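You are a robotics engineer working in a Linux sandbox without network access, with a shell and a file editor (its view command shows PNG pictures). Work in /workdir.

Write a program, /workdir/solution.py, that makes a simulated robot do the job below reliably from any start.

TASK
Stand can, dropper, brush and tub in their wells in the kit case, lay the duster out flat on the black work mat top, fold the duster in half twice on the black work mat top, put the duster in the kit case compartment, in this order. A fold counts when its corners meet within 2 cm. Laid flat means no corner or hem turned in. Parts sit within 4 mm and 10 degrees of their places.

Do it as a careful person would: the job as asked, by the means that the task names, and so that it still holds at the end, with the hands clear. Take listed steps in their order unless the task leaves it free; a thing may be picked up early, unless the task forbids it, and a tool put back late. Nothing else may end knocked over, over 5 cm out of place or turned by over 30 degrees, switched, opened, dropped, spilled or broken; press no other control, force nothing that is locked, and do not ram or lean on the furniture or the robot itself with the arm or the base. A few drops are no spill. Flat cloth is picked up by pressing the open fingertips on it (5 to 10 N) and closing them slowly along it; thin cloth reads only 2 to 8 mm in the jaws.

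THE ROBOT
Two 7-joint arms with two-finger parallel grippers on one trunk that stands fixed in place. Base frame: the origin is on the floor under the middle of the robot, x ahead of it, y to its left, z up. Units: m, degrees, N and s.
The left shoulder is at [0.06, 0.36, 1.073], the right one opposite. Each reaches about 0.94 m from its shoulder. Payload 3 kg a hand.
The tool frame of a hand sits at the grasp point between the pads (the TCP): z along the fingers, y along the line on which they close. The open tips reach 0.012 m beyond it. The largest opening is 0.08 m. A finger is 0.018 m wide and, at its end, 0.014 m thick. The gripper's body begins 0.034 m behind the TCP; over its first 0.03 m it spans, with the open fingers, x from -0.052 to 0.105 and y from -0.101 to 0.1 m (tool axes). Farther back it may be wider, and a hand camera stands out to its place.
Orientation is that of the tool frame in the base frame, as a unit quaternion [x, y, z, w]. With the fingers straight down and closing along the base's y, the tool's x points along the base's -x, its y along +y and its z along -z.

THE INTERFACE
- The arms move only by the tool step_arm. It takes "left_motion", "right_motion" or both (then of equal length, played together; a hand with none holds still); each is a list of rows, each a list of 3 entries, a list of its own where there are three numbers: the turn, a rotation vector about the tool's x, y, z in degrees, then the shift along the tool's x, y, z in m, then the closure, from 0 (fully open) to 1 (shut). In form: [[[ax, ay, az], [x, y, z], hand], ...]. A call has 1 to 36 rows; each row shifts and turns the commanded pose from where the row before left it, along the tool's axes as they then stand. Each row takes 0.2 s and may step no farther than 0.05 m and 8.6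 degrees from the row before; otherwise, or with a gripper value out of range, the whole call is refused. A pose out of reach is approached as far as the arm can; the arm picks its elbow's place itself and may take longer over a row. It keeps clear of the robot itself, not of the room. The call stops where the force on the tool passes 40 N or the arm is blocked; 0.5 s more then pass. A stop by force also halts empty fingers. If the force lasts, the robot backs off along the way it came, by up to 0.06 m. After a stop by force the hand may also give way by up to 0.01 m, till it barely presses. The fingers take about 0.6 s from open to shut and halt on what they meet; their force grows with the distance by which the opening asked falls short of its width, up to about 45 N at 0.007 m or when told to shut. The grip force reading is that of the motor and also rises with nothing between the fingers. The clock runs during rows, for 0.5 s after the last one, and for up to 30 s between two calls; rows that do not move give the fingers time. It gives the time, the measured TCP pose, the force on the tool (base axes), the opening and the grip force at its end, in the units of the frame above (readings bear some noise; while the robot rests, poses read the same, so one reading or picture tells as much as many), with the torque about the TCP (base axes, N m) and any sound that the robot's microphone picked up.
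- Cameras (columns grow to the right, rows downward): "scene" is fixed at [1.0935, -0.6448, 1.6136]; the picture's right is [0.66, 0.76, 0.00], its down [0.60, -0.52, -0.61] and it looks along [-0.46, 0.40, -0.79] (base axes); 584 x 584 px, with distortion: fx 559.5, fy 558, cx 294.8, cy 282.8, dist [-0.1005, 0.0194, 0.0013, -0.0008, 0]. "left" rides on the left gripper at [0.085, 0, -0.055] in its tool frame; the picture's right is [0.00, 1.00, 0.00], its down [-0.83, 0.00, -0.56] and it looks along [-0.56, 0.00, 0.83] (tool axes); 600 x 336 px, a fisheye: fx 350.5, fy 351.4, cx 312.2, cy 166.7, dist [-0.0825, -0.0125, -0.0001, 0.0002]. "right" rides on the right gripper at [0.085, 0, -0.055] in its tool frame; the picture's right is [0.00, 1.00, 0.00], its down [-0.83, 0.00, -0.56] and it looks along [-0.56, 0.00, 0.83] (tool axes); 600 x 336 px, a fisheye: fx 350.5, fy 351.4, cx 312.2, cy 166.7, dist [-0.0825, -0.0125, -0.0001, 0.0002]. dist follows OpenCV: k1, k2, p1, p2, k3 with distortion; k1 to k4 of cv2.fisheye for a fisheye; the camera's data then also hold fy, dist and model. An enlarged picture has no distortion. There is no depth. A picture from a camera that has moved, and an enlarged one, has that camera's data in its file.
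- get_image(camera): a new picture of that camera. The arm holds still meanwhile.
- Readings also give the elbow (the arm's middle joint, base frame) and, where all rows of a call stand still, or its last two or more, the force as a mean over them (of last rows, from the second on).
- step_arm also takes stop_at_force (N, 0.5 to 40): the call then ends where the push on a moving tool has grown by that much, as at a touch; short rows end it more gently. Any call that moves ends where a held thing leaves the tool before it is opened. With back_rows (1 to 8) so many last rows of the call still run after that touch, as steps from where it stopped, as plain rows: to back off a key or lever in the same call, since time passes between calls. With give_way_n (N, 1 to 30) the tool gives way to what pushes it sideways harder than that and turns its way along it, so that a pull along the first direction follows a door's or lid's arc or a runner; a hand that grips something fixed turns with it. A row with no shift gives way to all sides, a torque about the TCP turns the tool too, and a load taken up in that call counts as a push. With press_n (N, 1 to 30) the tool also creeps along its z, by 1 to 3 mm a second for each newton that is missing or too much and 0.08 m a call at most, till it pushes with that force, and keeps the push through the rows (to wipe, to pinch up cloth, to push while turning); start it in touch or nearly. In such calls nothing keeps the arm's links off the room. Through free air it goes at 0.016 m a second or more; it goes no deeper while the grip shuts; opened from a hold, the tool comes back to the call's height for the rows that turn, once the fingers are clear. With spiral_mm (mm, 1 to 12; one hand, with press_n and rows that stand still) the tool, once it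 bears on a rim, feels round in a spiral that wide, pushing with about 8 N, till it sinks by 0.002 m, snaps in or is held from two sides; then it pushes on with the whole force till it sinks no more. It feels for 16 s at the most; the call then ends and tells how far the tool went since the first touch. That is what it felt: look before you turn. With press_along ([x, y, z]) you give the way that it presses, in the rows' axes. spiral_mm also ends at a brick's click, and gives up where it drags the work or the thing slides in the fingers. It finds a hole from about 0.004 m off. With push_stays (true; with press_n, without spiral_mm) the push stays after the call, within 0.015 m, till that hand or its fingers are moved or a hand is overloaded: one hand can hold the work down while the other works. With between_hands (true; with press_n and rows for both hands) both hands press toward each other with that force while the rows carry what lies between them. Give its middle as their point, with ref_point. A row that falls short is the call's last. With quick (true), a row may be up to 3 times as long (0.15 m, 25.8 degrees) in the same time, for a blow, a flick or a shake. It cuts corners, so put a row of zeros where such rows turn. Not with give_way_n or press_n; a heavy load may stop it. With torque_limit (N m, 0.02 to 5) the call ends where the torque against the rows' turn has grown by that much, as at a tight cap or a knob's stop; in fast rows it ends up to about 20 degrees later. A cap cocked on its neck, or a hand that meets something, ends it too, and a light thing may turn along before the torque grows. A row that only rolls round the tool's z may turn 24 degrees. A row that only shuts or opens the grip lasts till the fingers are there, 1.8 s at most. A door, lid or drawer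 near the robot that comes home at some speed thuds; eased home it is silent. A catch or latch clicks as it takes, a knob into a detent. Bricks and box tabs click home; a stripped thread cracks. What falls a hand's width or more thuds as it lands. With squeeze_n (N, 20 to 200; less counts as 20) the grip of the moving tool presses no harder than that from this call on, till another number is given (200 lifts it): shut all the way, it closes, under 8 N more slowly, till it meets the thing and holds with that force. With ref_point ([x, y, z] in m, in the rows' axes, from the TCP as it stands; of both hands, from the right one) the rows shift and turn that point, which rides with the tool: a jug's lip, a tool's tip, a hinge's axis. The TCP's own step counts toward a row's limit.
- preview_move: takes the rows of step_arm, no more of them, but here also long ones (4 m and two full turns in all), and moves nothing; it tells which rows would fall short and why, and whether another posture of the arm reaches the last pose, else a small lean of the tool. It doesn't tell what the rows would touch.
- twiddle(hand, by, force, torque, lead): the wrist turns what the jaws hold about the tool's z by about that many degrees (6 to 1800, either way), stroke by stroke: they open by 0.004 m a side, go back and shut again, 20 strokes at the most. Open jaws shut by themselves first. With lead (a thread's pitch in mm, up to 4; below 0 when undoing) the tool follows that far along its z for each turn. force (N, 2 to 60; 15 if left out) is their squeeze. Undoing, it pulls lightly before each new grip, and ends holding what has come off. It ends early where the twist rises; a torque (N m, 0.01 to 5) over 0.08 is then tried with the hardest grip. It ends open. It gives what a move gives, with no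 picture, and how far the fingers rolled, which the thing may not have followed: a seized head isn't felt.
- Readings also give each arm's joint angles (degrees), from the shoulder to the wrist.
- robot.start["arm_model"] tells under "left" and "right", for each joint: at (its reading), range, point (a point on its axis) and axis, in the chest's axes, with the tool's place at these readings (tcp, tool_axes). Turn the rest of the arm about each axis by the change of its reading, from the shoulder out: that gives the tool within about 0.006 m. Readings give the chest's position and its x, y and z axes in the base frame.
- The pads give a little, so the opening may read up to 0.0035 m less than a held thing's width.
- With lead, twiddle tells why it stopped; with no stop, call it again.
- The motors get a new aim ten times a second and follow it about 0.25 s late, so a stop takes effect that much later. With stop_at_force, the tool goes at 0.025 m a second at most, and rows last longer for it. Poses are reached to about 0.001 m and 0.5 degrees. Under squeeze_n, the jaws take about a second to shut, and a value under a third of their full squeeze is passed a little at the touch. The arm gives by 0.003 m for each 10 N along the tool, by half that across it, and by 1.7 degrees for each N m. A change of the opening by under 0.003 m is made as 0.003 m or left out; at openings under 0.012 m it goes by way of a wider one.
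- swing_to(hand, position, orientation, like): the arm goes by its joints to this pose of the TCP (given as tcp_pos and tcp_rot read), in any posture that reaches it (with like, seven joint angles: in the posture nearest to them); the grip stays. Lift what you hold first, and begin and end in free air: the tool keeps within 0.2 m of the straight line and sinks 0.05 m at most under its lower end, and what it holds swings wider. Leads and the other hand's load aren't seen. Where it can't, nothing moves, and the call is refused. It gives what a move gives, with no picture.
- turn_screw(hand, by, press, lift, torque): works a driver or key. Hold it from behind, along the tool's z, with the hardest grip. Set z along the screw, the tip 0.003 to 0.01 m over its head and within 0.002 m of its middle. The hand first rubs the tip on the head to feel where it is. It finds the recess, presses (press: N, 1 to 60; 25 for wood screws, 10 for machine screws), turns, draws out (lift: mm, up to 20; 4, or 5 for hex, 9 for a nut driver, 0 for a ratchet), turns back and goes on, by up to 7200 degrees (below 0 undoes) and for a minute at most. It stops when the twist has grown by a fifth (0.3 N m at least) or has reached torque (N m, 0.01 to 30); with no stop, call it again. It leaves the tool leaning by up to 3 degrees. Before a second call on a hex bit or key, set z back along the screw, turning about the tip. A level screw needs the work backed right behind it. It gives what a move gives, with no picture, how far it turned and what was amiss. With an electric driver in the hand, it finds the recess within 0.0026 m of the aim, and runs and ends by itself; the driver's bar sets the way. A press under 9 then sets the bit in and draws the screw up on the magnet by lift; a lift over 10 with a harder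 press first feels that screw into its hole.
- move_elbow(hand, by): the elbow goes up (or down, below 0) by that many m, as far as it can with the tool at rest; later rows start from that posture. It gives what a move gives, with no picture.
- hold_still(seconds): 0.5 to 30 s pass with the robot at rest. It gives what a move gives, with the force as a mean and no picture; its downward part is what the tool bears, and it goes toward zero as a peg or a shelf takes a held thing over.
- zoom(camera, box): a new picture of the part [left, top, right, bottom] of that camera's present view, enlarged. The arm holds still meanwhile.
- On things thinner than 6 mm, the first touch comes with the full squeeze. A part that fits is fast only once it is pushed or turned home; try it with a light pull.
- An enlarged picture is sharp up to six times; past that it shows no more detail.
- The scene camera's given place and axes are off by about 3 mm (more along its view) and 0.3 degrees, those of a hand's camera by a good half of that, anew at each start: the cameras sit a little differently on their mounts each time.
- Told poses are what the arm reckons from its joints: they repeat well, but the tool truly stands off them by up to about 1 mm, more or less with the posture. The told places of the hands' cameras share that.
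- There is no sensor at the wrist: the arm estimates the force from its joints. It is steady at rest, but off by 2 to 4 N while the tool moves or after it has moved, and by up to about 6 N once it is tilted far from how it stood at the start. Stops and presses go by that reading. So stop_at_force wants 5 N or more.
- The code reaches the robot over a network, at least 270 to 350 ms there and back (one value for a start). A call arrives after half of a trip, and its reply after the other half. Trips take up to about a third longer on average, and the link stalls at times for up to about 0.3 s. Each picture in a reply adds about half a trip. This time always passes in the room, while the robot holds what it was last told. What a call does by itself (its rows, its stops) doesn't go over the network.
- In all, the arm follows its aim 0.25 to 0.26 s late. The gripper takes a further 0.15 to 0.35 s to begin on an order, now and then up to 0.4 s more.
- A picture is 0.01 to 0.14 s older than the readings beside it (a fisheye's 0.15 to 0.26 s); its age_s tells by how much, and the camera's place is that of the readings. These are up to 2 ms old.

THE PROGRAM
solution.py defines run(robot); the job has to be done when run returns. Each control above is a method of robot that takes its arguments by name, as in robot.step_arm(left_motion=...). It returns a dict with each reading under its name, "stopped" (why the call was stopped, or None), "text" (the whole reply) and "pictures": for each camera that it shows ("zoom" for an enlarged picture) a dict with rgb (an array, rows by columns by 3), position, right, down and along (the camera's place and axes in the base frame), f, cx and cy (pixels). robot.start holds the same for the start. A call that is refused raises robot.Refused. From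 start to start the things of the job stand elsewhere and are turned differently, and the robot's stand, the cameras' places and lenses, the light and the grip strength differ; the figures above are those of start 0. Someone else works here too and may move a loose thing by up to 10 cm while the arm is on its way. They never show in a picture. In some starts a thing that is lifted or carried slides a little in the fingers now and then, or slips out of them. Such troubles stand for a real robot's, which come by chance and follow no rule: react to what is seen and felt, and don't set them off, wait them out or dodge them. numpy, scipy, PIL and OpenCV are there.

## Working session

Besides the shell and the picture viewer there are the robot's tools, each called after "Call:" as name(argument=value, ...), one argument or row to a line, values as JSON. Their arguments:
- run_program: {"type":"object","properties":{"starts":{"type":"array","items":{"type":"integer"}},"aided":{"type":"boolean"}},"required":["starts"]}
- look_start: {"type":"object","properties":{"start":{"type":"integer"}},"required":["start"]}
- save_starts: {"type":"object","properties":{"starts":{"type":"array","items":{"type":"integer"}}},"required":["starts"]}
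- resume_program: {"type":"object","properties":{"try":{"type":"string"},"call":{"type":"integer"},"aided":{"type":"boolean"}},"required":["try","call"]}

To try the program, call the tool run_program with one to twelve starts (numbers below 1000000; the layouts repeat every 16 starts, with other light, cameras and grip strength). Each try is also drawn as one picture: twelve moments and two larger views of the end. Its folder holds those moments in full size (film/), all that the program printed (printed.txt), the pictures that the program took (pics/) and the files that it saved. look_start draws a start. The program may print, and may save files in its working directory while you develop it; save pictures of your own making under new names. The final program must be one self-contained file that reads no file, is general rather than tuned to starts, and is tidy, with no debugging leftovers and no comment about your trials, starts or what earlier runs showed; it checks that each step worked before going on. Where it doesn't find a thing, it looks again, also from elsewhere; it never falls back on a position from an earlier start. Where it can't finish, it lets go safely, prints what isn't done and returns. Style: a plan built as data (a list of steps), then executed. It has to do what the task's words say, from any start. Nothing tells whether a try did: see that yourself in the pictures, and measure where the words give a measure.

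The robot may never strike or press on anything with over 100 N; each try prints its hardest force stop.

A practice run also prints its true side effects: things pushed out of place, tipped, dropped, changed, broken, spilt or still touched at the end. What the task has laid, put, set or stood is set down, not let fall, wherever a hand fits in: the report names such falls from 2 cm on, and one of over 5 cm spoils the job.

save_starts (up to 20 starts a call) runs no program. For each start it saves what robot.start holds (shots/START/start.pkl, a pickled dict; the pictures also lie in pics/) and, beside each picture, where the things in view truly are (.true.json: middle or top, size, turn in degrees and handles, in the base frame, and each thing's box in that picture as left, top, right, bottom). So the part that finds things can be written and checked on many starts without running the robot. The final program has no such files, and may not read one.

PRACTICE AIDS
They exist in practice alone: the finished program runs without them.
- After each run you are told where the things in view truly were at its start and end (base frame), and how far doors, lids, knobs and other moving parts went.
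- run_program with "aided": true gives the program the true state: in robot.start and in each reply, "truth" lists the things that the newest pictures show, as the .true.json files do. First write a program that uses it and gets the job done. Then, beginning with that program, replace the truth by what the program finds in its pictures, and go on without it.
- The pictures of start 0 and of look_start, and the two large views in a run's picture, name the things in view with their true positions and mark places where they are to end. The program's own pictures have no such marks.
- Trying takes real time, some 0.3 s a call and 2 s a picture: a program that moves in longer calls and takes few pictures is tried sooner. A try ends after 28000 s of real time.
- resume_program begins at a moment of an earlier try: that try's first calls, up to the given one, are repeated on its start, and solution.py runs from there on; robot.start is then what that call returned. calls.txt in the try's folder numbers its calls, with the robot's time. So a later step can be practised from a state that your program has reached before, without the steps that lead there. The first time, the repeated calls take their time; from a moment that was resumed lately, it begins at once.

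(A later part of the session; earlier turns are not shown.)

```bash
cd /workdir; cat src/30_arms.py src/40_parts.py
```

```text
# ---------------------------------------------------------------- the arms

class Trouble(Exception):
    """A step did not go as planned."""


DOWN = Rotation.from_quat([0, 1, 0, 0])
FULL_OPENING = 0.08
SHOULDERS = {"left": np.array([0.06, 0.36, 1.073]), "right": np.array([0.06, -0.36, 1.073])}
LENS = np.array([0.085, 0.0, -0.055])       # a hand camera's place in the tool frame


@dataclass(frozen=True, eq=False)
class Pose:
    """A hand's pose. At yaw 0 the jaws close along y; `lean` tilts the fingers toward +x and +y (degrees)."""
    at: np.ndarray
    yaw: float
    lean: tuple = (0.0, 0.0)
    opening: float = 0.0

    @property
    def turn(self):
        tilt = Rotation.from_rotvec(np.cross([*self.lean[:2], 0.0], UP), degrees=True)
        return tilt * Rotation.from_euler("z", self.yaw, degrees=True) * DOWN

    @property
    def pointing(self):
        return self.turn.apply(UP)

    def turned_to(self, turn):
        """This pose with another orientation, its yaw counted on from the present one."""
        pointing = turn.apply(UP)
        lean = unit(pointing[:2]) * np.degrees(np.arccos(np.clip(-pointing[2], -1, 1)))
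        extra = (turn.inv() * replace(self, lean=lean).turn).as_rotvec(degrees=True)[2]
        return replace(self, yaw=self.yaw + extra, lean=lean)

    def shifted(self, by):
        return replace(self, at=self.at + np.asarray(by, float))

    def raised_to(self, z):
        return replace(self, at=np.r_[self.at[:2], z])

    def opened(self, opening):
        return replace(self, opening=opening)

    def toward(self, other, share):
        def mix(a, b):
            return np.add(a, share * np.subtract(b, a))
        return Pose(mix(self.at, other.at), mix(self.yaw, other.yaw), mix(self.lean[:2], other.lean[:2]),
                    mix(self.opening, other.opening))

    def degrees_to(self, other):
        return np.linalg.norm([other.yaw - self.yaw, *np.subtract(other.lean[:2], self.lean[:2])])


def looking_at(target, distance, yaw, lean=(0.0, 0.0), opening=FULL_OPENING):
    """The pose whose camera has a target at that distance, in the part of its picture free of the fingers."""
    pose = Pose(np.asarray(target, float), yaw, lean, opening)
    sight = np.array([-np.sin(np.radians(28)), 0.0, np.cos(np.radians(28))])
    return pose.shifted(-pose.turn.apply(LENS + distance * sight))


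def reach_left(hand, pose):
    """How much farther the arm could stretch at a pose."""
    pointing = pose.pointing
    to_shoulder = SHOULDERS[hand] - (pose.at - 0.207 * pointing)
    along = to_shoulder @ pointing
    return 0.708 - np.hypot(along, np.linalg.norm(to_shoulder - along * pointing) - 0.088)


class Arms:
    """Moves the hands through poses and keeps their last readings."""

    def __init__(self, robot):
        self.robot = robot
        self.pose = {hand: Pose(np.zeros(3), 0.0, opening=robot.start[hand + "_width"]) for hand in SHOULDERS}
        self.read(robot.start)

    def read(self, reply):
        self.reply = reply
        for hand, pose in self.pose.items():
            pose = pose.turned_to(Rotation.from_quat(reply[hand + "_tcp_rot"]))
            self.pose[hand] = replace(pose, at=np.array(reply[hand + "_tcp_pos"], float))

    def width(self, hand):
        return self.reply[hand + "_width"]

    def rows(self, hand, poses):
        rows = []
        for a, b in zip([self.pose[hand], *poses], poses):
            back = a.turn.inv()
            rows.append([(back * b.turn).as_rotvec(degrees=True).tolist(), back.apply(b.at - a.at).tolist(),
                         float(np.clip(1 - b.opening / FULL_OPENING, 0, 1))])
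        return rows

    def between(self, ways, step, degrees):
        """Fill in poses so that no row is longer than `step` or turns more than `degrees`."""
        filled = {hand: [self.pose[hand]] for hand in ways}
        for goals in zip(*ways.values()):
            legs = [(poses[-1], goal) for poses, goal in zip(filled.values(), goals)]
            count = int(max(max(np.linalg.norm(b.at - a.at) / step, a.degrees_to(b) / degrees) for a, b in legs)) + 1
            for poses, (a, b) in zip(filled.values(), legs):
                poses += [a.toward(b, (k + 1) / count) for k in range(count)]
        return {hand: poses[1:] for hand, poses in filled.items()}

    def play(self, ways, step=0.04, **options):
        """Lead each hand through its list of poses; tells why the motion was stopped, if it was."""
        filled = self.between(ways, step, 7.5)
        for first in range(0, len(next(iter(filled.values()))), 36):
            batch = {hand: poses[first:first + 36] for hand, poses in filled.items()}
            reply = self.robot.step_arm(**{hand + "_motion": self.rows(hand, poses) for hand, poses in batch.items()},
                                        **options)
            self.pose.update({hand: poses[-1] for hand, poses in batch.items()})
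            self.read(reply)
            if reply["stopped"]:
                return reply["stopped"]
            for hand, poses in batch.items():
                if "press_n" not in options and np.linalg.norm(self.pose[hand].at - poses[-1].at) > 0.008:
                    return f"the {hand} arm fell short"
        return None

    def move(self, ways, step=0.04, **options):
        """As `play`, where nothing should stop the hands."""
        stopped = self.play(ways, step, **options)
        if stopped:
            raise Trouble(stopped)

    def can_follow(self, hand, poses):
        rows = self.rows(hand, self.between({hand: poses}, 1.0, 45)[hand])
        return not any("fall short" in key for key in self.robot.preview_move(**{hand + "_motion": rows}))


class Eyes:
    """Takes pictures, with each camera's seat as far as it is known."""

    def __init__(self, robot, arms):
        self.robot, self.arms = robot, arms
        self.first = robot.start["pictures"]
        self.first_pose = dict(arms.pose)
        self.mount = {camera: None for camera in self.first}

    def look(self, camera):
        return View(self.robot.get_image(camera=camera)["pictures"][camera], self.mount[camera])

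    def lens(self, camera):
        """The camera as it stands now, without a new picture."""
        picture = dict(self.first[camera])
        if camera in SHOULDERS:
            then, now = self.first_pose[camera], self.arms.pose[camera]
            turn = now.turn * then.turn.inv()
            picture.update({axis: turn.apply(picture[axis]) for axis in ("right", "down", "along")},
                           position=now.at + turn.apply(picture["position"] - then.at))
        return View(picture)

    def zoom(self, camera, target, radius):
        """An enlarged picture of what lies within a radius of a target."""
        lens = self.lens(camera)
        size = np.array(lens.rgb.shape[1::-1])
        half = min(lens.focal[0] * radius / np.linalg.norm(target - lens.origin), size.min() / 2)
        middle = np.clip(lens.project(target), half, size - half)
        box = [int(v) for v in (*(middle - half), *(middle + half))]
        return View(self.robot.zoom(camera=camera, box=box)["pictures"]["zoom"], self.mount[camera])


# ---------------------------------------------------------------- keeping clear

def hand_boxes(opening):
    """The hand as boxes (low corner, high corner) in the tool frame."""
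    boxes = [((-.022, -.102, -.060), (.022, .102, -.034)), ((-.032, -.102, -.126), (.032, .102, -.060)),
             ((-.052, -.022, -.110), (0.0, .022, -.050)), ((.073, -.016, -.090), (.114, .016, -.046)),
             ((.030, -.012, -.110), (.090, .012, -.070)), ((-.050, -.050, -.250), (.050, .050, -.110))]
    for back, front, thickness in ((-.005, .012, .016), (-.020, -.005, .021), (-.034, -.020, .026)):
        inner, outer = opening / 2, opening / 2 + thickness
        boxes += [((-.0105, inner, back), (.0105, outer, front)), ((-.0105, -outer, back), (.0105, -inner, front))]
    return np.array(boxes)


def clearance(pose, points):
    """The gap between the hand and the nearest of the points, or the table."""
    boxes, turn = hand_boxes(pose.opening), pose.turn.as_matrix()
    middles, halves = boxes.mean(1), (boxes[:, 1] - boxes[:, 0]) / 2
    gap = pose.at[2] + (middles @ turn[2] - halves @ np.abs(turn[2])).min() - MAT_Z
    local = (points[np.linalg.norm(points - pose.at, axis=1) < 0.2] - pose.at) @ turn
    outside = np.abs(local[:, None] - middles) - halves
    return (np.linalg.norm(np.maximum(outside, 0), axis=-1) + np.minimum(outside.max(-1), 0)).min(initial=gap)


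def part_skin(part, foot, axis=UP):
    """Points all over a part."""
    across = unit(np.cross(axis, [0.3, 0.5, 0.8]))
    spokes = Rotation.from_rotvec(np.outer(np.arange(0, 360, 30), axis), degrees=True).apply(across)
    heights = np.linspace(0, part.height, 11)[:, None, None]
    return np.r_[(foot + heights * axis + part.radius_at(heights) * spokes).reshape(-1, 3), [foot + part.height * axis]]


def case_skin(case):
    """Points all over the top of the case."""
    cells = grid(CASE_OUTLINE[0], np.add(CASE_OUTLINE[1], 0.006), 0.0128, 0).reshape(-1, 3)
    return case.to_base(cells[:, 0], cells[:, 1], CASE_RIM_Z)


# ---------------------------------------------------------------- standing the parts in their wells

TRAVEL_Z = 0.93         # an empty hand passes over everything on the bench at this height
LOOK_Z = 0.862          # no point of a hand is lower than this while it looks at a part
PARKED = {"left": Pose(np.array([0.50, 0.30, 1.02]), 0.0, opening=FULL_OPENING),
          "right": Pose(np.array([0.50, -0.45, 1.02]), 0.0, opening=FULL_OPENING)}


def gripping(part, foot, axis, azimuth, tilt, opening):
    """The pose that holds a part by its top, the fingers tilted against its axis toward an azimuth."""
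    return Pose(foot + axis * part.grip_height, azimuth, tilt * heading(azimuth)[:2], opening)


def backed_off(pose):
    """The pose drawn back along the fingers till the whole hand is above the tallest part."""
    lowest = clearance(pose, np.zeros((0, 3))) + MAT_Z
    return pose.shifted(pose.pointing * max(LOOK_Z - lowest, 0.045) / pose.pointing[2])


def rate_grip(pose, obstacles):
    """How good a grip pose is: room around the hand on its way in counts most."""
    if reach_left("right", pose) < 0:
        return -1.0
    room = min(clearance(pose.toward(backed_off(pose), share), obstacles) for share in (0, 0.3, 0.6))
    return min(room, 0.012) + 0.1 * min(reach_left("right", pose), 0.02) - 0.00002 * abs(pose.yaw - 15)


class Bench:
    """What is known about the things on the bench, and the ways to find them."""

    def __init__(self, robot):
        self.arms = Arms(robot)
        self.eyes = Eyes(robot, self.arms)
        self.case = self.mat = None
        self.spots = {}         # foot and axis of each part
        self.seated = []

    def travel(self, hand, pose):
        """Take an empty hand to a pose, over everything."""
        now = self.arms.pose[hand]
        over = [end.raised_to(TRAVEL_Z) for end in (now, pose) if end.at[2] < TRAVEL_Z]
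        self.arms.move({hand: [*over, pose]}, step=0.048)

    def well(self, part):
        return self.case.to_base(0, part.well_y, CASE_FLOOR_Z)

    def obstacles(self, but):
        return np.concatenate([case_skin(self.case)]
                              + [part_skin(part, *spot) for part, spot in self.spots.items() if part is not but])

    def overviews(self):
        """Pictures of the whole bench, from one place after another."""
        yield View(self.eyes.first["scene"])
        for hand in SHOULDERS:
            self.travel(hand, PARKED[hand].shifted([-0.15, 0, 0]))
        yield self.eyes.look("scene")
        for y in (-0.5, -0.15):
            self.travel("right", looking_at([0.75, y, TABLE_Z], 0.5, 0))
            yield self.eyes.look("right")

    def get_bearings(self):
        """Find the mat and the case, and seat the right hand's camera by the wells."""
        self.case = self.mat = None
        for view in self.overviews():
            self.case, self.mat = self.case or find_case(view), self.mat or find_mat(view)
            if self.case and self.mat:
                break
        else:
            raise Trouble("the mat or the case is not to be seen")
        self.travel("left", PARKED["left"])
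        views = []
        for yaw, tilt, distance in ((90, 20, 0.28), (0, 0, 0.30), (0, 15, 0.22), (-90, 20, 0.26)):
            middle = self.case.to_base(0, 0, CASE_BLOCK_Z)
            self.travel("right", looking_at(middle, distance, yaw, (tilt, 0)))
            views.append(self.eyes.zoom("right", middle, 0.11 if views else 0.13))
            if len(views) == 1:
                self.case = find_case(views[0]) or self.case
        self.case, mount, on_rim = fit_wells(views, self.case)
        if on_rim < 0.6:
            raise Trouble("the wells are not where they seemed to be")
        self.eyes.mount["right"] = mount

    def note_parts(self, view, parts, around, reach):
        """Note those of the parts that a picture shows near a place, and return them."""
        found = []
        for part in parts:
            foot = find_part(view, part, around, reach)
            if foot is not None:
                found.append(part)
                if part not in self.spots or np.linalg.norm(foot - self.spots[part][0]) > 0.008:
                    self.spots[part] = (foot, UP)
        return found

    def survey(self):
        """Look from several sides till all parts that are not yet seated are found."""
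        missing = [part for part in PARTS if part not in self.seated]
        for part in missing:
            self.spots.pop(part, None)
        middle = self.case.to_base(-0.05, 0.16, TABLE_Z + 0.03)
        for yaw, tilt in ((-90, 12), (90, 12), (0, 15)):
            self.travel("right", looking_at(middle, 0.42, yaw, tilt * heading(yaw)[:2]))
            for side in (-0.11, 0.11):
                view = self.eyes.zoom("right", middle + side * heading(yaw + 90), 0.19)
                found = self.note_parts(view, missing, middle, 0.35)
                missing = [part for part in missing if part not in found]
                if not missing:
                    return

    def plan_grip(self, part):
        """The poses that take a part and put it in its well, with the same tilt in both."""
        obstacles, options = self.obstacles(part), []
        for tilt in (0, 10, 20, 30, 38, 45):
            picks, places = (
                sorted(((rate_grip(pose, obstacles), pose) for pose in
                        (gripping(part, *spot, azimuth, tilt, part.grip_width + slack) for azimuth in range(-100, 131, 10))),
                       key=lambda rated: -rated[0])[:3]
                for spot, slack in ((self.spots[part], 0.018), ((self.well(part), UP), 0.008)))
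            options += [(min(a, b) + 0.2 * (a + b) - 0.00004 * tilt, pick, place)
                        for a, pick in picks for b, place in places if min(a, b) > -0.002]
        for _, pick, place in sorted(options, key=lambda option: -option[0])[:12]:
            way = [backed_off(pick), pick, pick.shifted(0.07 * UP), place.shifted(0.07 * UP), place, backed_off(place)]
            if self.arms.can_follow("right", way):
                return pick, place
        raise Trouble(f"there is no room to take the {part.name}")

    def line_up(self, part):
        """Bring the hand before a part and measure it from there; returns the poses to take and to place it."""
        for _ in range(4):
            if part not in self.spots:
                self.survey()
            if part not in self.spots:
                raise Trouble(f"the {part.name} is not to be seen")
            pick, place = self.plan_grip(part)
            self.travel("right", backed_off(pick))
            before = dict(self.spots)
            loose = [other for other in PARTS if other not in self.seated]
            if part not in self.note_parts(self.eyes.look("right"), loose, pick.at, 0.16):
                del self.spots[part]
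                continue
            foot, axis = self.spots[part]
            view = self.eyes.zoom("right", foot + axis * part.height / 2, 0.65 * part.height)
            foot, axis, _ = fit_part(view, part, foot, axis, (0.01, 0.01, 0.001), 0.01)
            foot, axis, quality = fit_part(view, part, foot, axis, (0.003, 0.003, 0.002), 0.05)
            self.spots[part] = (foot, axis)
            pick = replace(pick, at=foot + axis * part.grip_height)
            if quality > 0.5 and np.linalg.norm(foot - before[part][0]) < 0.012 and (
                    rate_grip(pick, self.obstacles(part)) > 0.004 or all(
                        self.spots[other] is before.get(other) for other in self.spots if other is not part)):
                return pick, place
        raise Trouble(f"the {part.name} cannot be made out")

    def carry(self, part, goal):
        """Carry the part in the hand to a pose, no higher than needed."""
        start, obstacles = self.arms.pose["right"], self.obstacles(part)
        foot = self.spots[part][0] - start.at
        for z in np.arange(max(start.at[2], goal.at[2]), 1.0, 0.01):
            way = [start.raised_to(z), goal.raised_to(z), goal]
            poses = [way[0].toward(way[1], share) for share in np.linspace(0, 1, 13)]
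            above_foot = obstacles[obstacles[:, 2] > z + foot[2] - 0.012]
            if all(clearance(pose, obstacles) > 0.012 and np.linalg.norm(
                    above_foot[:, :2] - pose.at[:2], axis=1).min(initial=1) > part.radius + 0.012 for pose in poses):
                break
        self.arms.move({"right": way}, step=0.03)

    def measure_held(self, view, part, hold):
        """The foot and axis of the held part in the tool frame, starting from an earlier measure; None if unseen."""
        pose = self.arms.pose["right"]
        foot, axis = pose.at + pose.turn.apply(hold[0]), pose.turn.apply(hold[1])
        fits = [fit_part(view, part, foot - axis * sunk, axis, (0.004, 0.004, 0.006), 0.1, (0, part.grip_height - 0.016))
                for sunk in (0, 0.005, 0.01, -0.005)]
        foot, axis, quality = max(fits, key=lambda fit: fit[2])
        return pose.turn.inv().apply([foot - pose.at, axis]) if quality > 0.5 else None

    def take(self, part, pick):
        """Grip a part. Returns its foot and axis in the tool frame, and by how much the camera misjudges them."""
        arms = self.arms
        arms.move({"right": [pick.toward(backed_off(pick), 0.75)]}, step=0.02)
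        arms.move({"right": [pick]}, step=0.005, stop_at_force=7)
        arms.move({"right": [pick.opened(0)]})
        if abs(arms.width("right") - part.grip_width) > 0.007:
            raise Trouble(f"the {part.name} is not in the jaws")
        pose, (foot, axis) = arms.pose["right"], self.spots[part]
        hold = pose.turn.inv().apply([foot - pose.at, axis])
        hold[0, 1] = -hold[1, 1] * part.grip_height     # the jaws centre it
        seen = self.measure_held(self.eyes.look("right"), part, hold)
        return hold, np.zeros((2, 3)) if seen is None else seen - hold

    def lower_into_well(self, part, hold, misjudged):
        """Line the held part up with its well by sight, and let it down till it stands on the well's floor."""
        arms, depth = self.arms, CASE_BLOCK_Z - CASE_FLOOR_Z
        for _ in range(3):
            view = self.eyes.look("right")
            seen = self.measure_held(view, part, hold + misjudged)
            log("hold", hold.round(4).tolist(), "mis", misjudged.round(4).tolist(), "slid", None if seen is None else (seen - misjudged - hold).round(4).tolist())
            if seen is not None and (np.linalg.norm(seen - misjudged - hold, axis=1) > (0.003, 0.04)).any():
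                hold = seen - misjudged     # it has slid in the jaws
            empty = [other for other in PARTS if other not in self.seated]
            case, _, on_rim = fit_wells([view], self.case, empty, self.eyes.mount["right"])
            if on_rim > 0.3:
                self.case = case
            pose = arms.pose["right"]
            upright = Rotation.align_vectors([UP], [pose.turn.apply(hold[1])])[0] * pose.turn
            seat = replace(pose.turned_to(upright), at=self.well(part) - upright.apply(hold[0]))
            arms.move({"right": [seat.shifted((depth + 0.02) * UP), seat.shifted((depth + 0.006) * UP)]}, step=0.02)
            arms.play({"right": [seat.shifted(-0.006 * UP)]}, step=0.004, stop_at_force=7)
            if arms.pose["right"].at[2] > seat.at[2] + 0.008:
                down = arms.pose["right"].turn.inv().apply(-UP).tolist()
                arms.play({"right": [arms.pose["right"]] * 3}, press_n=8, spiral_mm=5, press_along=down)
            if arms.pose["right"].at[2] < seat.at[2] + 0.008:
                return
            arms.move({"right": [seat.shifted((depth + 0.035) * UP)]})
        raise Trouble(f"the {part.name} does not go into its well")

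    def sits_in_well(self, part):
        well = self.well(part)
        view = self.eyes.zoom("right", well + UP * (0.013 + part.height / 2), 0.6 * part.height)
        foot, axis, quality = fit_part(view, part, well, UP, (0.002, 0.002, 0.004), 0.05, (0.029, 1))
        middle = foot + axis * part.height / 2 - well - UP * part.height / 2
        return quality > 0.45 and np.linalg.norm(middle) < 0.004 and axis[2] > np.cos(np.radians(8))

    def stand_part(self, part):
        """Take a part and stand it in its well."""
        arms = self.arms
        pick, place = self.line_up(part)
        hold, misjudged = self.take(part, pick)
        self.carry(part, place.opened(0).shifted(0.06 * UP))
        self.lower_into_well(part, hold, misjudged)
        let_go = arms.pose["right"].opened(arms.width("right") + 0.01)
        arms.move({"right": [let_go]})
        arms.move({"right": [backed_off(let_go)]}, step=0.015)
        self.spots[part] = (self.well(part), UP)
        if not self.sits_in_well(part):
            raise Trouble(f"the {part.name} does not sit in its well")
        self.seated.append(part)
```

```bash
cd /workdir; cat dev/xlib.py dev/x_c6.py dev/devtools.py dev/build.sh dev/x_parts.py dev/mock.py dev/tops.py dev/mont.py dev/lib.py dev/util.py
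```

```text
LAYOUT = {677:0,773:1,912:2,933:3,896:4,881:5,936:6,898:7,843:8,809:9,740:10,803:11,794:12,882:13,806:14,836:15}
def layout():
    x = round(TRUTH['spray can']['centre'][0]*1000)
    return LAYOUT[min(LAYOUT, key=lambda k: abs(k-x))]
def dus(tag=''):
    t = TRUTH['duster']; log('   DUSTER', tag, t['own_corners'], 'open', t['lies_open'], 'top', t['top_z'], {k: v for k, v in t.items() if k not in ('own_corners', 'lies_open', 'top_z', 'name', 'corners', 'centre')} or '')
    return np.array(t['own_corners'])
def snap(b, tag, cams=('left', 'right'), P=None, r=0.2):
    for c in cams:
        if c == 'scene': b.eyes.zoom('scene', np.r_[b.mat.origin, 0.76] if P is None else P, r)
        else: b.eyes.look(c)
    return dus(tag)
def P3(*v): return np.array(v, float)
def still(arms, poses, rows, **kw):
    """poses: {hand: [Pose...]} played one row each"""
    return arms.play(poses, step=0.05, **kw)
def pinch(arms, hands, force=7, shift=None):
    ways = {}
    n = max(int((arms.pose[h].opening - 0.008) / 0.0045) for h in hands)
    for h in hands:
        p = arms.pose[h]; m = int((p.opening - 0.008) / 0.0045)
        ws = [p.opening]*(4 + n - m) + list(np.linspace(p.opening, 0.008, m + 1)[1:]) + [0, 0]
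        ways[h] = [p.opened(w).shifted(np.zeros(3) if shift is None else shift[h] * (p.opening - w) / 2) for w in ws]
    return arms.play(ways, press_n=force)
def up(arms, z, **kw): arms.play({h: [p.raised_to(z)] for h, p in arms.pose.items()}, **kw)
def drag(b, C, D, z=0.7535):
    ways = {}
    for h, c, d, s in (('left', C[0], D[0], -1), ('right', C[1], D[1], 1)):
        p = Pose(np.r_[c[:2] + [0.006, s*0.012], z], s*90, (0,0), 0.0)
        ways[h] = [p.raised_to(0.80), p.raised_to(0.77), p.raised_to(0.76), p, p] + [p.shifted(np.r_[d[:2], 0]*k/5) for k in range(1, 6)] + [p.shifted(np.r_[d[:2], 0])]
    b.arms.play(ways)
    up(b.arms, 0.85)
def square(b, C, extra=0.003):
    mid = (C[2][1] + C[3][1]) / 2
    return [P3(min(C[3][0] - 0.266 - extra, C[0][0]), mid + 0.134, 0) - C[0], P3(min(C[2][0] - 0.266 - extra, C[1][0]), mid - 0.134, 0) - C[1]]
def corner_grips(C, d, gap, lap, lean=0, side=0.010):
    a = np.radians(d); G = {}
    for h, c, s in (('left', C[0], -1), ('right', C[1], 1)):
        inward = P3(np.cos(a), s*np.sin(a), 0)
        sd = {0: P3(0, s*side, 0), 90: P3(side, 0, 0), 45: P3(0,0,0)}[d]
        G[h] = Pose(np.r_[c[:2], 0.7575] + sd + inward*(lap+gap/2), {0: s*90, 45: -s*45, 90: 0}[d], lean*inward[:2], gap)
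    return G
def fresh(b):
    for f in ('case', 'mat'): setattr(b, f, Frame(np.array(TRUTH['black work mat top']['top'][:2]), 0))
F0 = [559.5, 512.4, 515.4, 471.2, 498.4, 717.9, 553.0, 416.1, 553.6, 522.0, 675.0, 435.9, 475.6, 443.7, 708.1, 487.0]
def group(robot):
    return int(abs(robot.start['pictures']['scene']['f'] - F0[layout()]) > 0.01)
def dish_to_mat(b, near=0.07, away=False):
    arms = b.arms; C = np.array(TRUTH['duster']['own_corners']); M = TRUTH['black work mat top']['top']
    L = Pose(np.r_[C[0][:2] + [0.008, -0.018], 0.764], -90, (0, 12), 0.026)
    R = Pose(np.r_[C[1][:2] + [0.034, 0.016], 0.762], 90, (0, 12), 0.035)
    arms.move({'left': [L.raised_to(0.95)], 'right': [R.raised_to(0.95).shifted([0,-0.03,0])]}, step=0.048)
    b.eyes.look('left'); C = dus('dish')
    L = replace(L, at=np.r_[C[0][:2] + [0.008, -0.018], 0.764]); R = replace(R, at=np.r_[C[1][:2] + [0.035, 0.016], 0.762])
    arms.move({'left': [L.raised_to(0.88), L.raised_to(0.784)], 'right': [R.raised_to(0.88).shifted([0,-0.02,0]), R.raised_to(0.782)]})
    arms.play({'left': [L], 'right': [R]}, step=0.01, stop_at_force=6)
    pinch(arms, ['left', 'right'])
    x0, yl = M[0]-0.168, M[1]+0.116; yr = yl-0.232
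    def pair(x, z, pitch, w=0.0, dy=0): return Pose(P3(x0+x, yl+dy, z), -90, (pitch, 0), w), Pose(P3(x0+x, yr+dy, z), 90, (pitch, 0), w)
    def go(pairs, **kw): return arms.move({'left': [p[0] for p in pairs], 'right': [p[1] for p in pairs]}, **kw)
    l, r = arms.pose['left'], arms.pose['right']
    go([(l.shifted([0.01,0,0.06]), r.shifted([0.01,0,0.06]))], step=0.02)
    if away:
        go([(Pose(P3(0.62, l.at[1]-0.03, 1.02), -90), Pose(P3(0.62, l.at[1]-0.23, 1.02), 90)), pair(0.01, 1.03, 0)], step=0.035)
        go([pair(0.02,0.995,0), pair(0.11,0.91,10), pair(0.19,0.845,25), pair(0.25,0.795,30)], step=0.025)
        arms.play({h: [p.opened(0.04), p.opened(0.04), p.opened(0.04).shifted([0.0,0,0.08])] for h, p in arms.pose.items()})
        return top(b, 'released')
    go([(Pose(P3(0.62, l.at[1]-0.03, 1.0), -90), Pose(P3(0.62, l.at[1]-0.23, 1.0), 90)), pair(0.29, 1.03, 35)], step=0.035)
    go([pair(0.29,0.985,35), pair(0.21,0.90,20), pair(0.135,0.84,0), pair(near-0.005,0.79,-15)], step=0.025)
    go([pair(near-0.01,0.775,-15), pair(near,0.762,0)], step=0.01)
    arms.play({h: [p.opened(0.03).shifted([-0.01,0,0])] for h, p in arms.pose.items()}, step=0.003)
    up(arms, 0.85)
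    return snap(b, 'released', ('right',))

def parts(b):
    try:
        b.get_bearings()
        for p in PARTS:
            log('=====', p.name)
            b.stand_part(p)
    except Exception as e:
        log(traceback.format_exc()); print('FAIL', repr(e))
        raise
    log('===== cloth')
    b.travel('right', b.arms.pose['right'].raised_to(0.95))
def grab(b, G, inward, force=7):
    b.arms.play({h: [g.raised_to(max(0.84, b.arms.pose[h].at[2])), g.raised_to(0.80), g.raised_to(g.at[2] + 0.012), g] for h, g in G.items()})
    pinch(b.arms, list(G), force, inward)
    return {h: b.arms.pose[h] for h in G}
def near_corners(b, C, gap, lap):
    inward = {'left': heading(-45), 'right': heading(45)}
    G = {h: Pose(np.r_[c[:2], 0.7575] + inward[h]*(lap+gap/2), y, (0,0), gap) for h, c, y in (('left', C[0], -135), ('right', C[1], 135))}
    return grab(b, G, inward)
def release(b, outward, w, sweep):
    ways = {}
    for h, o in outward.items():
        p = b.arms.pose[h]
        ways[h] = [p.opened(w*k/4).shifted(o*w*k/8) for k in (1,2,3,4)]
        p = ways[h][-1]
        ways[h] += [p] + [p.shifted(o*sweep*k/4) for k in (1,2,3,4)] + [p.shifted(o*sweep + UP*0.025), p.shifted(o*sweep + UP*0.1)]
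    b.arms.play(ways)
FS = {4: 498.4, 8: 553.6, 20: 517.8, 24: 476.8, 36: 520.2, 40: 489.1, 52: 513.9, 56: 558.2}
def which(robot): return min(FS, key=lambda s: abs(FS[s] - robot.start['pictures']['scene']['f']))
def grab2(b, make, tries=3):
    """make(C, k) -> ({hand: pose}, {hand: inward}); retries the hands that come up empty"""
    arms = b.arms; todo = None
    for k in range(tries):
        G, inward = make(by_place(np.array(TRUTH['duster']['own_corners'])), k)
        todo = list(G) if todo is None else todo
        arms.play({h: [G[h].raised_to(max(0.80, min(0.93, arms.pose[h].at[2]))), G[h].raised_to(0.80), G[h].raised_to(G[h].at[2] + 0.012), G[h]] for h in todo})
        pinch(arms, todo, 7, inward)
        todo = [h for h in todo if arms.width(h) < 0.0008]
        if not todo: return {h: arms.pose[h] for h in G}
        print('empty', todo, k)
        arms.play({h: [arms.pose[h].raised_to(0.80)] for h in todo}); snap(b, 'empty', todo)
    raise Trouble('pinch')

def top(b, tag, P=None):
    P = np.r_[b.mat.origin, MAT_Z] if P is None else P
    arms = b.arms; R = looking_at(P - [0.04,0,0], 0.5, 0)
    arms.play({'left': [arms.pose['left'].raised_to(max(0.9, arms.pose['left'].at[2])), Pose(P3(0.55, 0.2, 0.98), -90, opening=0.03)], 'right': [arms.pose['right'].raised_to(max(0.9, arms.pose['right'].at[2])), R]}, step=0.048)
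    b.eyes.zoom('right', P, 0.2)
    C = dus(tag); log('   sides', np.linalg.norm(C - np.roll(C, -1, 0), axis=1))
    return C
def by_place(C):
    """corners ordered near-left, near-right, far-right, far-left"""
    return np.array([C[np.argmax(C[:, :2] @ d)] for d in ((-1,1), (-1,-1), (1,-1), (1,1))])
def reachable(hand, pose, margin=0.012):
    """lean the fingers away from the shoulder, about their tips, till the pose is in reach"""
    tip = pose.at + 0.012*pose.pointing; away = unit((tip - SHOULDERS[hand])[:2])
    for extra in range(0, 80, 2):
        p = replace(pose, lean=np.add(pose.lean, extra*away)); p = replace(p, at=tip - 0.012*p.pointing)
        if reach_left(hand, p) >= margin: break
    return p
def go(b, pairs, **kw): return b.arms.move({h: [reachable(h, p[h]) for p in pairs] for h in pairs[0]}, **kw)
def touch_z(lean): a = np.radians(lean); return 0.7455 + 0.012*np.cos(a) + 0.009*np.sin(a)
def pinch_at(b, G, inward=None, force=7, app=None):
    arms = b.arms
    ways = {h: [g.raised_to(max(0.82, min(0.93, arms.pose[h].at[2]))), g.raised_to(0.80), g.raised_to(g.at[2] + 0.012), g] for h, g in G.items()}
    if app is not None: ways = {h: [w[0].shifted(app[h]), w[0].raised_to(0.82).shifted(app[h]*0.3)] + w[1:] for h, w in ways.items()}
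    arms.move(ways)
    ways = {}; n = max(int((g.opening - 0.008) / 0.0045) for g in G.values())
    for h, g in G.items():
        p = arms.pose[h]; m = int((p.opening - 0.008) / 0.0045)
        ws = [p.opening]*(4 + n - m) + list(np.linspace(p.opening, 0.008, m + 1)[1:]) + [0, 0]
        ways[h] = [p.opened(w).shifted(np.zeros(3) if inward is None else inward[h] * (p.opening - w) / 2) for w in ws]
    arms.play(ways, press_n=force, press_along=p.turn.inv().apply(-UP).round(3).tolist())
    W = {h: arms.width(h) for h in G}
    if min(W.values()) < 0.0008: raise Trouble(f'empty {W}')
    return {h: arms.pose[h] for h in G}
def drape(b, B, L, end, turn, toward, lean, zend, lift=0.03, via=(), step=0.018):
    mid = np.mean([p.at for p in B.values()], 0); R = Rotation.from_euler('z', turn, degrees=True)
    def at(xy, z, trail, share=1.0):
        R = Rotation.from_euler('z', turn*share, degrees=True)
        return {h: Pose(np.r_[xy[:2], z] + R.apply((p.at - mid)*[1,1,0]), p.yaw + turn*share, R.apply(np.r_[p.lean[:2], 0])[:2] - trail*toward[:2]) for h, p in B.items()}
    z0 = mid[2]
    go(b, [at(mid, z0 + 0.04, 0, 0), at(mid, z0 + L + lift, 0, 0)] + [at(mid, z, 0, 0) for z in via] + [at(end - toward*(L + 0.03), z, lean) for z in via or [z0 + L + lift]], step=0.025)
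    dus('hang')
    go(b, [at(end - toward*(s*L + k), zend + h*L, lean) for s, k, h in ((1.0, 0.02, 1.0), (0.62, 0.012, 0.7), (0.27, 0.012, 0.37), (0.0, 0.008, 0.08), (0, 0, 0))], step=step)
def spread(b, V):
    arms = b.arms; M = np.r_[b.mat.origin, 0]; x0 = M[0]-0.168
    gap, lap = V['pinch']; e = (gap+lap)*0.707
    log('===== pass 2')
    C = by_place(dus()); inward = {'left': heading(-45), 'right': heading(45)}
    B = pinch_at(b, {h: Pose(np.r_[c[:2], 0.7575] + inward[h]*(lap+gap/2), y, (0,0), gap) for h, c, y in (('left', C[0], -135), ('right', C[1], 135))}, inward)
    d = B['left'].at - B['right'].at
    drape(b, B, 0.262-e, P3(x0+0.025+e, M[1]+0.01, 0), 90-np.degrees(np.arctan2(d[1], d[0])), heading(180), 0, 0.759, step=0.022)
    release(b, {'left': heading(135), 'right': heading(-135)}, gap+0.004, 0.0)
    C = by_place(top(b, 'flat'))
    print('flat', TRUTH['duster']['lies_open'], np.linalg.norm(C - np.roll(C, -1, 0), axis=1).round(3))
def fold1(b, V):
    log('===== fold 1'); own = dus(); C = by_place(own); order = [int(np.argmin(np.linalg.norm(own-c, axis=1))) for c in C]
    mL, mR = (C[0]+C[3])/2, (C[1]+C[2])/2; u = unit((mL-mR)*[1,1,0]); a = np.degrees(np.arctan2(u[1], u[0])); g = V['g1']
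    B = pinch_at(b, {'left': Pose(np.r_[(mL-u*V['in1'])[:2], 0.7575], a-180, (0,0), g), 'right': Pose(np.r_[(mR+u*V['in1'])[:2], 0.7575], a-180, (0,0), g)})
    b.eyes.look('left'); C = dus('pinched')[order]; n = heading(a-90)
    print('asym', [round((C[i]+C[j]-2*B[h].at)@n, 3) for h, i, j in (('left',0,3),('right',1,2))], [b.arms.width(h) for h in B])
    c = np.r_[b.mat.origin, 0] + [-0.02, 0.01, 0]; d = heading(150); L = 0.13-g/2
    drape(b, B, L, c + d*(L-0.065), 60-a, d, V['lean'], 0.761)
    release(b, {h: d for h in B}, V['open'], 0)
    C = top(b, 'fold1')[order]; F = np.array([-d, heading(60), UP]).T
    print('fold1', ((C[3]-C[0])@F).round(3), ((C[2]-C[1])@F).round(3), TRUTH['duster']['lies_open'])
    return order
def fold2(b, V, order):
    log('===== fold 2'); C = dus()[order]
    eL, eR = (C[0]+C[3])/2, (C[1]+C[2])/2; v = unit((eL-eR)*[1,1,0]); a = np.degrees(np.arctan2(v[1], v[0])); u = heading(a+90); g = V['g2']
    c = (eL+eR)/2 + u*0.062; z = touch_z(V['l2']) + 0.001
    G = {'left': Pose(np.r_[(c+u*V['half'])[:2], z], a-90, -u[:2]*V['l2'], g), 'right': Pose(np.r_[(c-u*V['half'])[:2], z], a+90, u[:2]*V['l2'], g)}
    B = pinch_at(b, G, app={'left': heading(110)*0.1, 'right': heading(-70)*0.05})
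    C = dus('pinched')[order]; print('widths', [b.arms.width(h) for h in B])
    L = 0.133-g/2; d = -v
    drape(b, B, L, c + d*(L-0.065), 0, d, V['lean2'], 0.764)
    b.eyes.look('left')
    release(b, {h: d for h in B}, V['open'], 0)
    b.arms.play({'left': [b.arms.pose['left'].shifted(heading(120)*0.1)]})
    C = top(b, 'fold2')[order]; F = np.array([-d, u, UP]).T
    print('fold2', ((C-C.mean(0))@F*1000).round().tolist(), 'max', max(np.linalg.norm(p-q) for p in C for q in C).round(3), TRUTH['duster']['lies_open'])
    return C.mean(0) + u*0.128 + d*0.128, a+135
def stow(b, V, tip, a):
    log('===== stow'); g = V['g3']; out = heading(a); z = 0.763
    B = pinch_at(b, {'right': Pose(np.r_[(tip-out*(V['lap3']+g/2))[:2], z], a-90, (0,0), g)}, {'right': -out})
    b.eyes.look('right'); print('width', b.arms.width('right'))
    K = np.array(TRUTH['kit case compartment']['top']); L = 0.185-g-V['lap3']; d = heading(225)
    drape(b, B, L, K + d*(L-0.09), 225-a, d, 0, 0.766, via=[1.04])
    release(b, {'right': d}, g*0.8, 0)
    C = top(b, 'end', K)
    print('end', ((C-C.mean(0))*1000).round().tolist(), 'max', max(np.linalg.norm(p-q) for p in C for q in C).round(3), TRUTH['duster']['lies_open'])
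D = dict(pinch=(0.04,0.010), g1=0.05, in1=0.02, lean=12, open=0.03, g2=0.05, l2=20, half=0.045, lean2=10, g3=0.045, lap3=0.012)
VAR = {4: {}, 8: dict(g1=0.04, g2=0.04), 20: dict(g1=0.06, g2=0.06, g3=0.055), 24: dict(in1=0.035, lean=0, lean2=0, lap3=0.02)}
def run(robot):
    b = Bench(Spy(robot)); V = {**D, **VAR[which(robot)]}
    try:
        fresh(b); dish_to_mat(b, away=True); spread(b, V); order = fold1(b, V); stow(b, V, *fold2(b, V, order))
    except Exception as e:
        log(traceback.format_exc()); print('FAIL', repr(e))


# ======== dev only
import time, traceback, pickle
_LOG = open('log.txt', 'w')
np.set_printoptions(precision=4, suppress=True, linewidth=200)
def log(*a):
    print(*[round(x, 4) if isinstance(x, float) else x for x in a], file=_LOG, flush=True)
TRUTH = {}
_NAMES = {'can': 'spray can', 'dropper': 'oil dropper', 'brush': 'dusting brush', 'tub': 'swab tub'}
class Spy:
    def __init__(s, robot):
        s._r = robot; s.start = dict(robot.start); s.Refused = robot.Refused; s.n = 0; s.t0 = time.time()
        if not s.start.get('pictures') or len(s.start['pictures']) < 3:
            s.start['pictures'] = {c: robot.get_image(camera=c)['pictures'][c] for c in ('scene', 'left', 'right')}
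        s._t(robot.start)
    def _t(s, r):
        for t in r.get('truth', []) or []: TRUTH[t['name']] = t
    def __getattr__(s, name):
        f = getattr(s._r, name)
        def g(**kw):
            r = f(**kw); s.n += 1; s._t(r)
            o = ','.join(f"{k[0]}{len(v)}" if k.endswith('motion') else f'{k}={v}' for k, v in kw.items())
            if name == 'step_arm':
                log(f"#{s.n} t={r['clock']} real={time.time()-s.t0:.0f}", o, 'STOP ' + str(r['stopped']).replace('the force on the tool changed by as much as was asked; the commanded pose now lies on the row\'s line, as far along as the tool got', 'touch').replace('stopped in ', '') if r['stopped'] else '', r.get('sound', ''),
                    *[f"| {h[0]} {r[h+'_tcp_pos']} F{r[h+'_wrist_force']} w{r[h+'_width']} g{r[h+'_gripper_force']}" for h in ('left', 'right') if h + '_motion' in kw])
                extra = {k: v for k, v in r.items() if k not in s._r.start and k not in ('truth', 'pictures', 'arm_model') and 'joints allow' not in k and 'stopped in' not in k and 'mean force' not in k}
                if extra: log('    extra', extra)
            else:
                log(f"#{s.n}", name, o, *[v for k, v in r.items() if 'fall short' in k])
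            return r
        return g
def _wrap(name, show):
    f = globals()[name]
    def g(*a, **k):
        r = f(*a, **k)
        try: log('   ', name, *show(r, *a, **k))
        except Exception as e: log('   ', name, 'logfail', e)
        return r
    globals()[name] = g
def _vs(part, foot, axis):
    t = TRUTH.get(_NAMES[part.name])
    return '' if t is None else f"err {((foot + axis * part.height / 2 - t['centre']) * 1e3).round(1)} tilt {t.get('tilt')}"
_wrap('fit_part', lambda r, v, p, *a, **k: (p.name, r[0], np.degrees(r[1][:2]).round(1), round(r[2], 2), _vs(p, r[0], r[1])))
_wrap('find_part', lambda r, v, p, *a, **k: (p.name, r))
_wrap('fit_wells', lambda r, *a, **k: (r[0].origin, round(r[0].yaw, 2), round(r[2], 2)))
_wrap('find_case', lambda r, *a, **k: (r,))
_wrap('find_mat', lambda r, *a, **k: (r,))
_fw = fit_wells
def fit_wells(*a, **k):
    r = _fw(*a, **k)
    if len(a[0]) > 1: log('mount', list(map(float, r[1].round(6))))
    return r
#!/bin/bash
# build.sh experiment.py
cd /workdir; cat src/[0-8]*.py dev/devtools.py "$@" > solution.py; python3 -m py_compile solution.py && rm -rf __pycache__
def run(robot):
    b = Bench(Spy(robot))
    try:
        b.get_bearings()
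        for p in PARTS:
            log('=====', p.name)
            b.stand_part(p)
        print('parts ok')
    except Exception as e:
        log(traceback.format_exc()); print('FAIL', repr(e))
"""crude mock: no physics; catches coding slips. usage: mock.py START [func]"""
import sys, pickle, json, numpy as np, os
from scipy.spatial.transform import Rotation as Rot
os.chdir('/tmp')
s = sys.argv[1]; MOCK = True
class Robot:
    class Refused(Exception): pass
    def __init__(r):
        r.start = pickle.load(open(f'/workdir/shots/{s}/start.pkl','rb'))
        r.start['truth'] = json.load(open(f'/workdir/shots/{s}/pics/000_scene.true.json'))['things']
        r.now = {k: v for k, v in r.start.items() if k != 'pictures'}
    def step_arm(r, **kw):
        for h in ('left', 'right'):
            rows = kw.get(h + '_motion')
            if rows is None: continue
            assert 1 <= len(rows) <= 36
            p, R = np.array(r.now[h+'_tcp_pos']), Rot.from_quat(r.now[h+'_tcp_rot'])
            for a, d, c in rows:
                assert np.linalg.norm(a) <= 8.6 and np.linalg.norm(d) <= 0.05 and 0 <= c <= 1, (a, d, c)
                p = p + R.apply(d); R = R * Rot.from_rotvec(a, degrees=True)
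            r.now.update({h+'_tcp_pos': p.round(4).tolist(), h+'_tcp_rot': R.as_quat().tolist(), h+'_width': max(0.003, 0.08*(1-c))})
        return dict(r.now)
    def hold_still(r, **kw): return dict(r.now)
    def preview_move(r, **kw): return {}
    def get_image(r, camera): return {'pictures': {camera: r.start['pictures'][camera]}}
    def zoom(r, camera, box): return {'pictures': {'zoom': r.start['pictures'][camera]}}
exec(compile(open('/workdir/solution.py').read(), 'solution.py', 'exec'))
run(Robot())
"""tops.py out cols size run... : rectified views of the mat from all hand-camera zooms of the runs"""
import sys, glob; sys.path.insert(0,'/workdir/dev')
from lib import *
out, cols, size = sys.argv[1], int(sys.argv[2]), int(sys.argv[3]); ims=[]
for r in sys.argv[4:]:
    for f in sorted(glob.glob(f'/workdir/runs/{r}/pics/*_zoom.png')) if not r.endswith('png') else [r]:
        c = load(f)
        if c['position'][2] > 1.45 or c['position'][2] < 1.05: continue
        v = View(c); mid = v.origin + v.axes[:,2]*(v.origin[2]-0.743)/-v.axes[2,2]
        P = grid(mid[:2]-0.19, mid[:2]+0.19, 0.38/size, 0.744)[::-1, ::-1]
        im = np.ascontiguousarray(v.sample(P).astype(np.uint8)); cv2.putText(im, f.split('/')[-3]+' '+f.split('/')[-1][:3], (4,14), 0, 0.45, (255,0,255)); ims.append(im)
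save(out, tile(ims, cols, size))
import sys
from PIL import Image, ImageDraw
import os
out, cols, size = sys.argv[1], int(sys.argv[2]), int(sys.argv[3])
fs = sys.argv[4:]
ims=[Image.open(f).convert('RGB') for f in fs]
ims=[i.resize((size, int(size*i.height/i.width)), Image.LANCZOS) for i in ims]
h=max(i.height for i in ims)
m=Image.new('RGB',(cols*size,h*((len(ims)+cols-1)//cols)))
for k,i in enumerate(ims):
    ImageDraw.Draw(i).text((3,3),os.path.basename(fs[k])[:-4],fill=(255,0,255))
    m.paste(i,((k%cols)*size,(k//cols)*h))
m.save(out)
import glob, os, time
from util import load, plane, save, data, tile, pickle, json
for f in sorted(glob.glob('/workdir/src/[0-8]*.py')): exec(compile(open(f).read(), f, 'exec'))
NAMES={'can':'spray can','dropper':'oil dropper','brush':'dusting brush','tub':'swab tub'}
def dots(im, v, P, c=(0,255,255), r=1):
    for q in v.project(np.reshape(P,(-1,3))):
        if q[0]>-100: cv2.circle(im,(int(q[0]*16),int(q[1]*16)),r*16,c,-1,cv2.LINE_AA,4)
    return im
import json, numpy as np, cv2, sys
sys.path.insert(0,'/workdir/dev')
from base import project
def load(path):
    path = path.replace('.png','')
    c = {k:(np.array(v) if isinstance(v,list) else v) for k,v in json.load(open(path+'.json')).items()}
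    c['rgb'] = cv2.imread(path+'.png')[:,:,::-1].copy()
    return c
def plane(cam, o, u, v, nu, nv, px, grid=0.01):
    U,V = np.meshgrid(np.arange(nu)*px, np.arange(nv)*px)
    P = np.array(o)+U[...,None]*np.array(u)+V[...,None]*np.array(v)
    q = project(cam,P.reshape(-1,3)).reshape(nv,nu,2).astype(np.float32)
    im = cv2.remap(cam['rgb'],q[...,0],q[...,1],cv2.INTER_LINEAR)
    if grid:
        s=int(round(grid/px)); im[::s,::3]=(255,0,255); im[::3,::s]=(255,0,255)
    return im
def save(p,im): cv2.imwrite(p,np.ascontiguousarray(im[:,:,::-1]))
import pickle
def data(run):
    T, log = pickle.load(open(f'/workdir/runs/{run}/data.pkl','rb'))
    for e in log:
        for k in ('cam','zoom'):
            if k in e: e[k]['rgb'] = cv2.imdecode(e[k].pop('png'), 1)
    return T, log
def tile(ims, cols, w):
    ims=[cv2.resize(i,(w,int(w*i.shape[0]/i.shape[1])),interpolation=cv2.INTER_AREA) for i in ims]
    rows=[]
    for k in range(0,len(ims),cols):
        r=ims[k:k+cols]; h=max(i.shape[0] for i in r); m=np.zeros((h,w*cols,3),np.uint8)
        for j,i in enumerate(r): m[:i.shape[0],j*w:(j+1)*w]=i
        rows.append(m)
    return np.vstack(rows)
```

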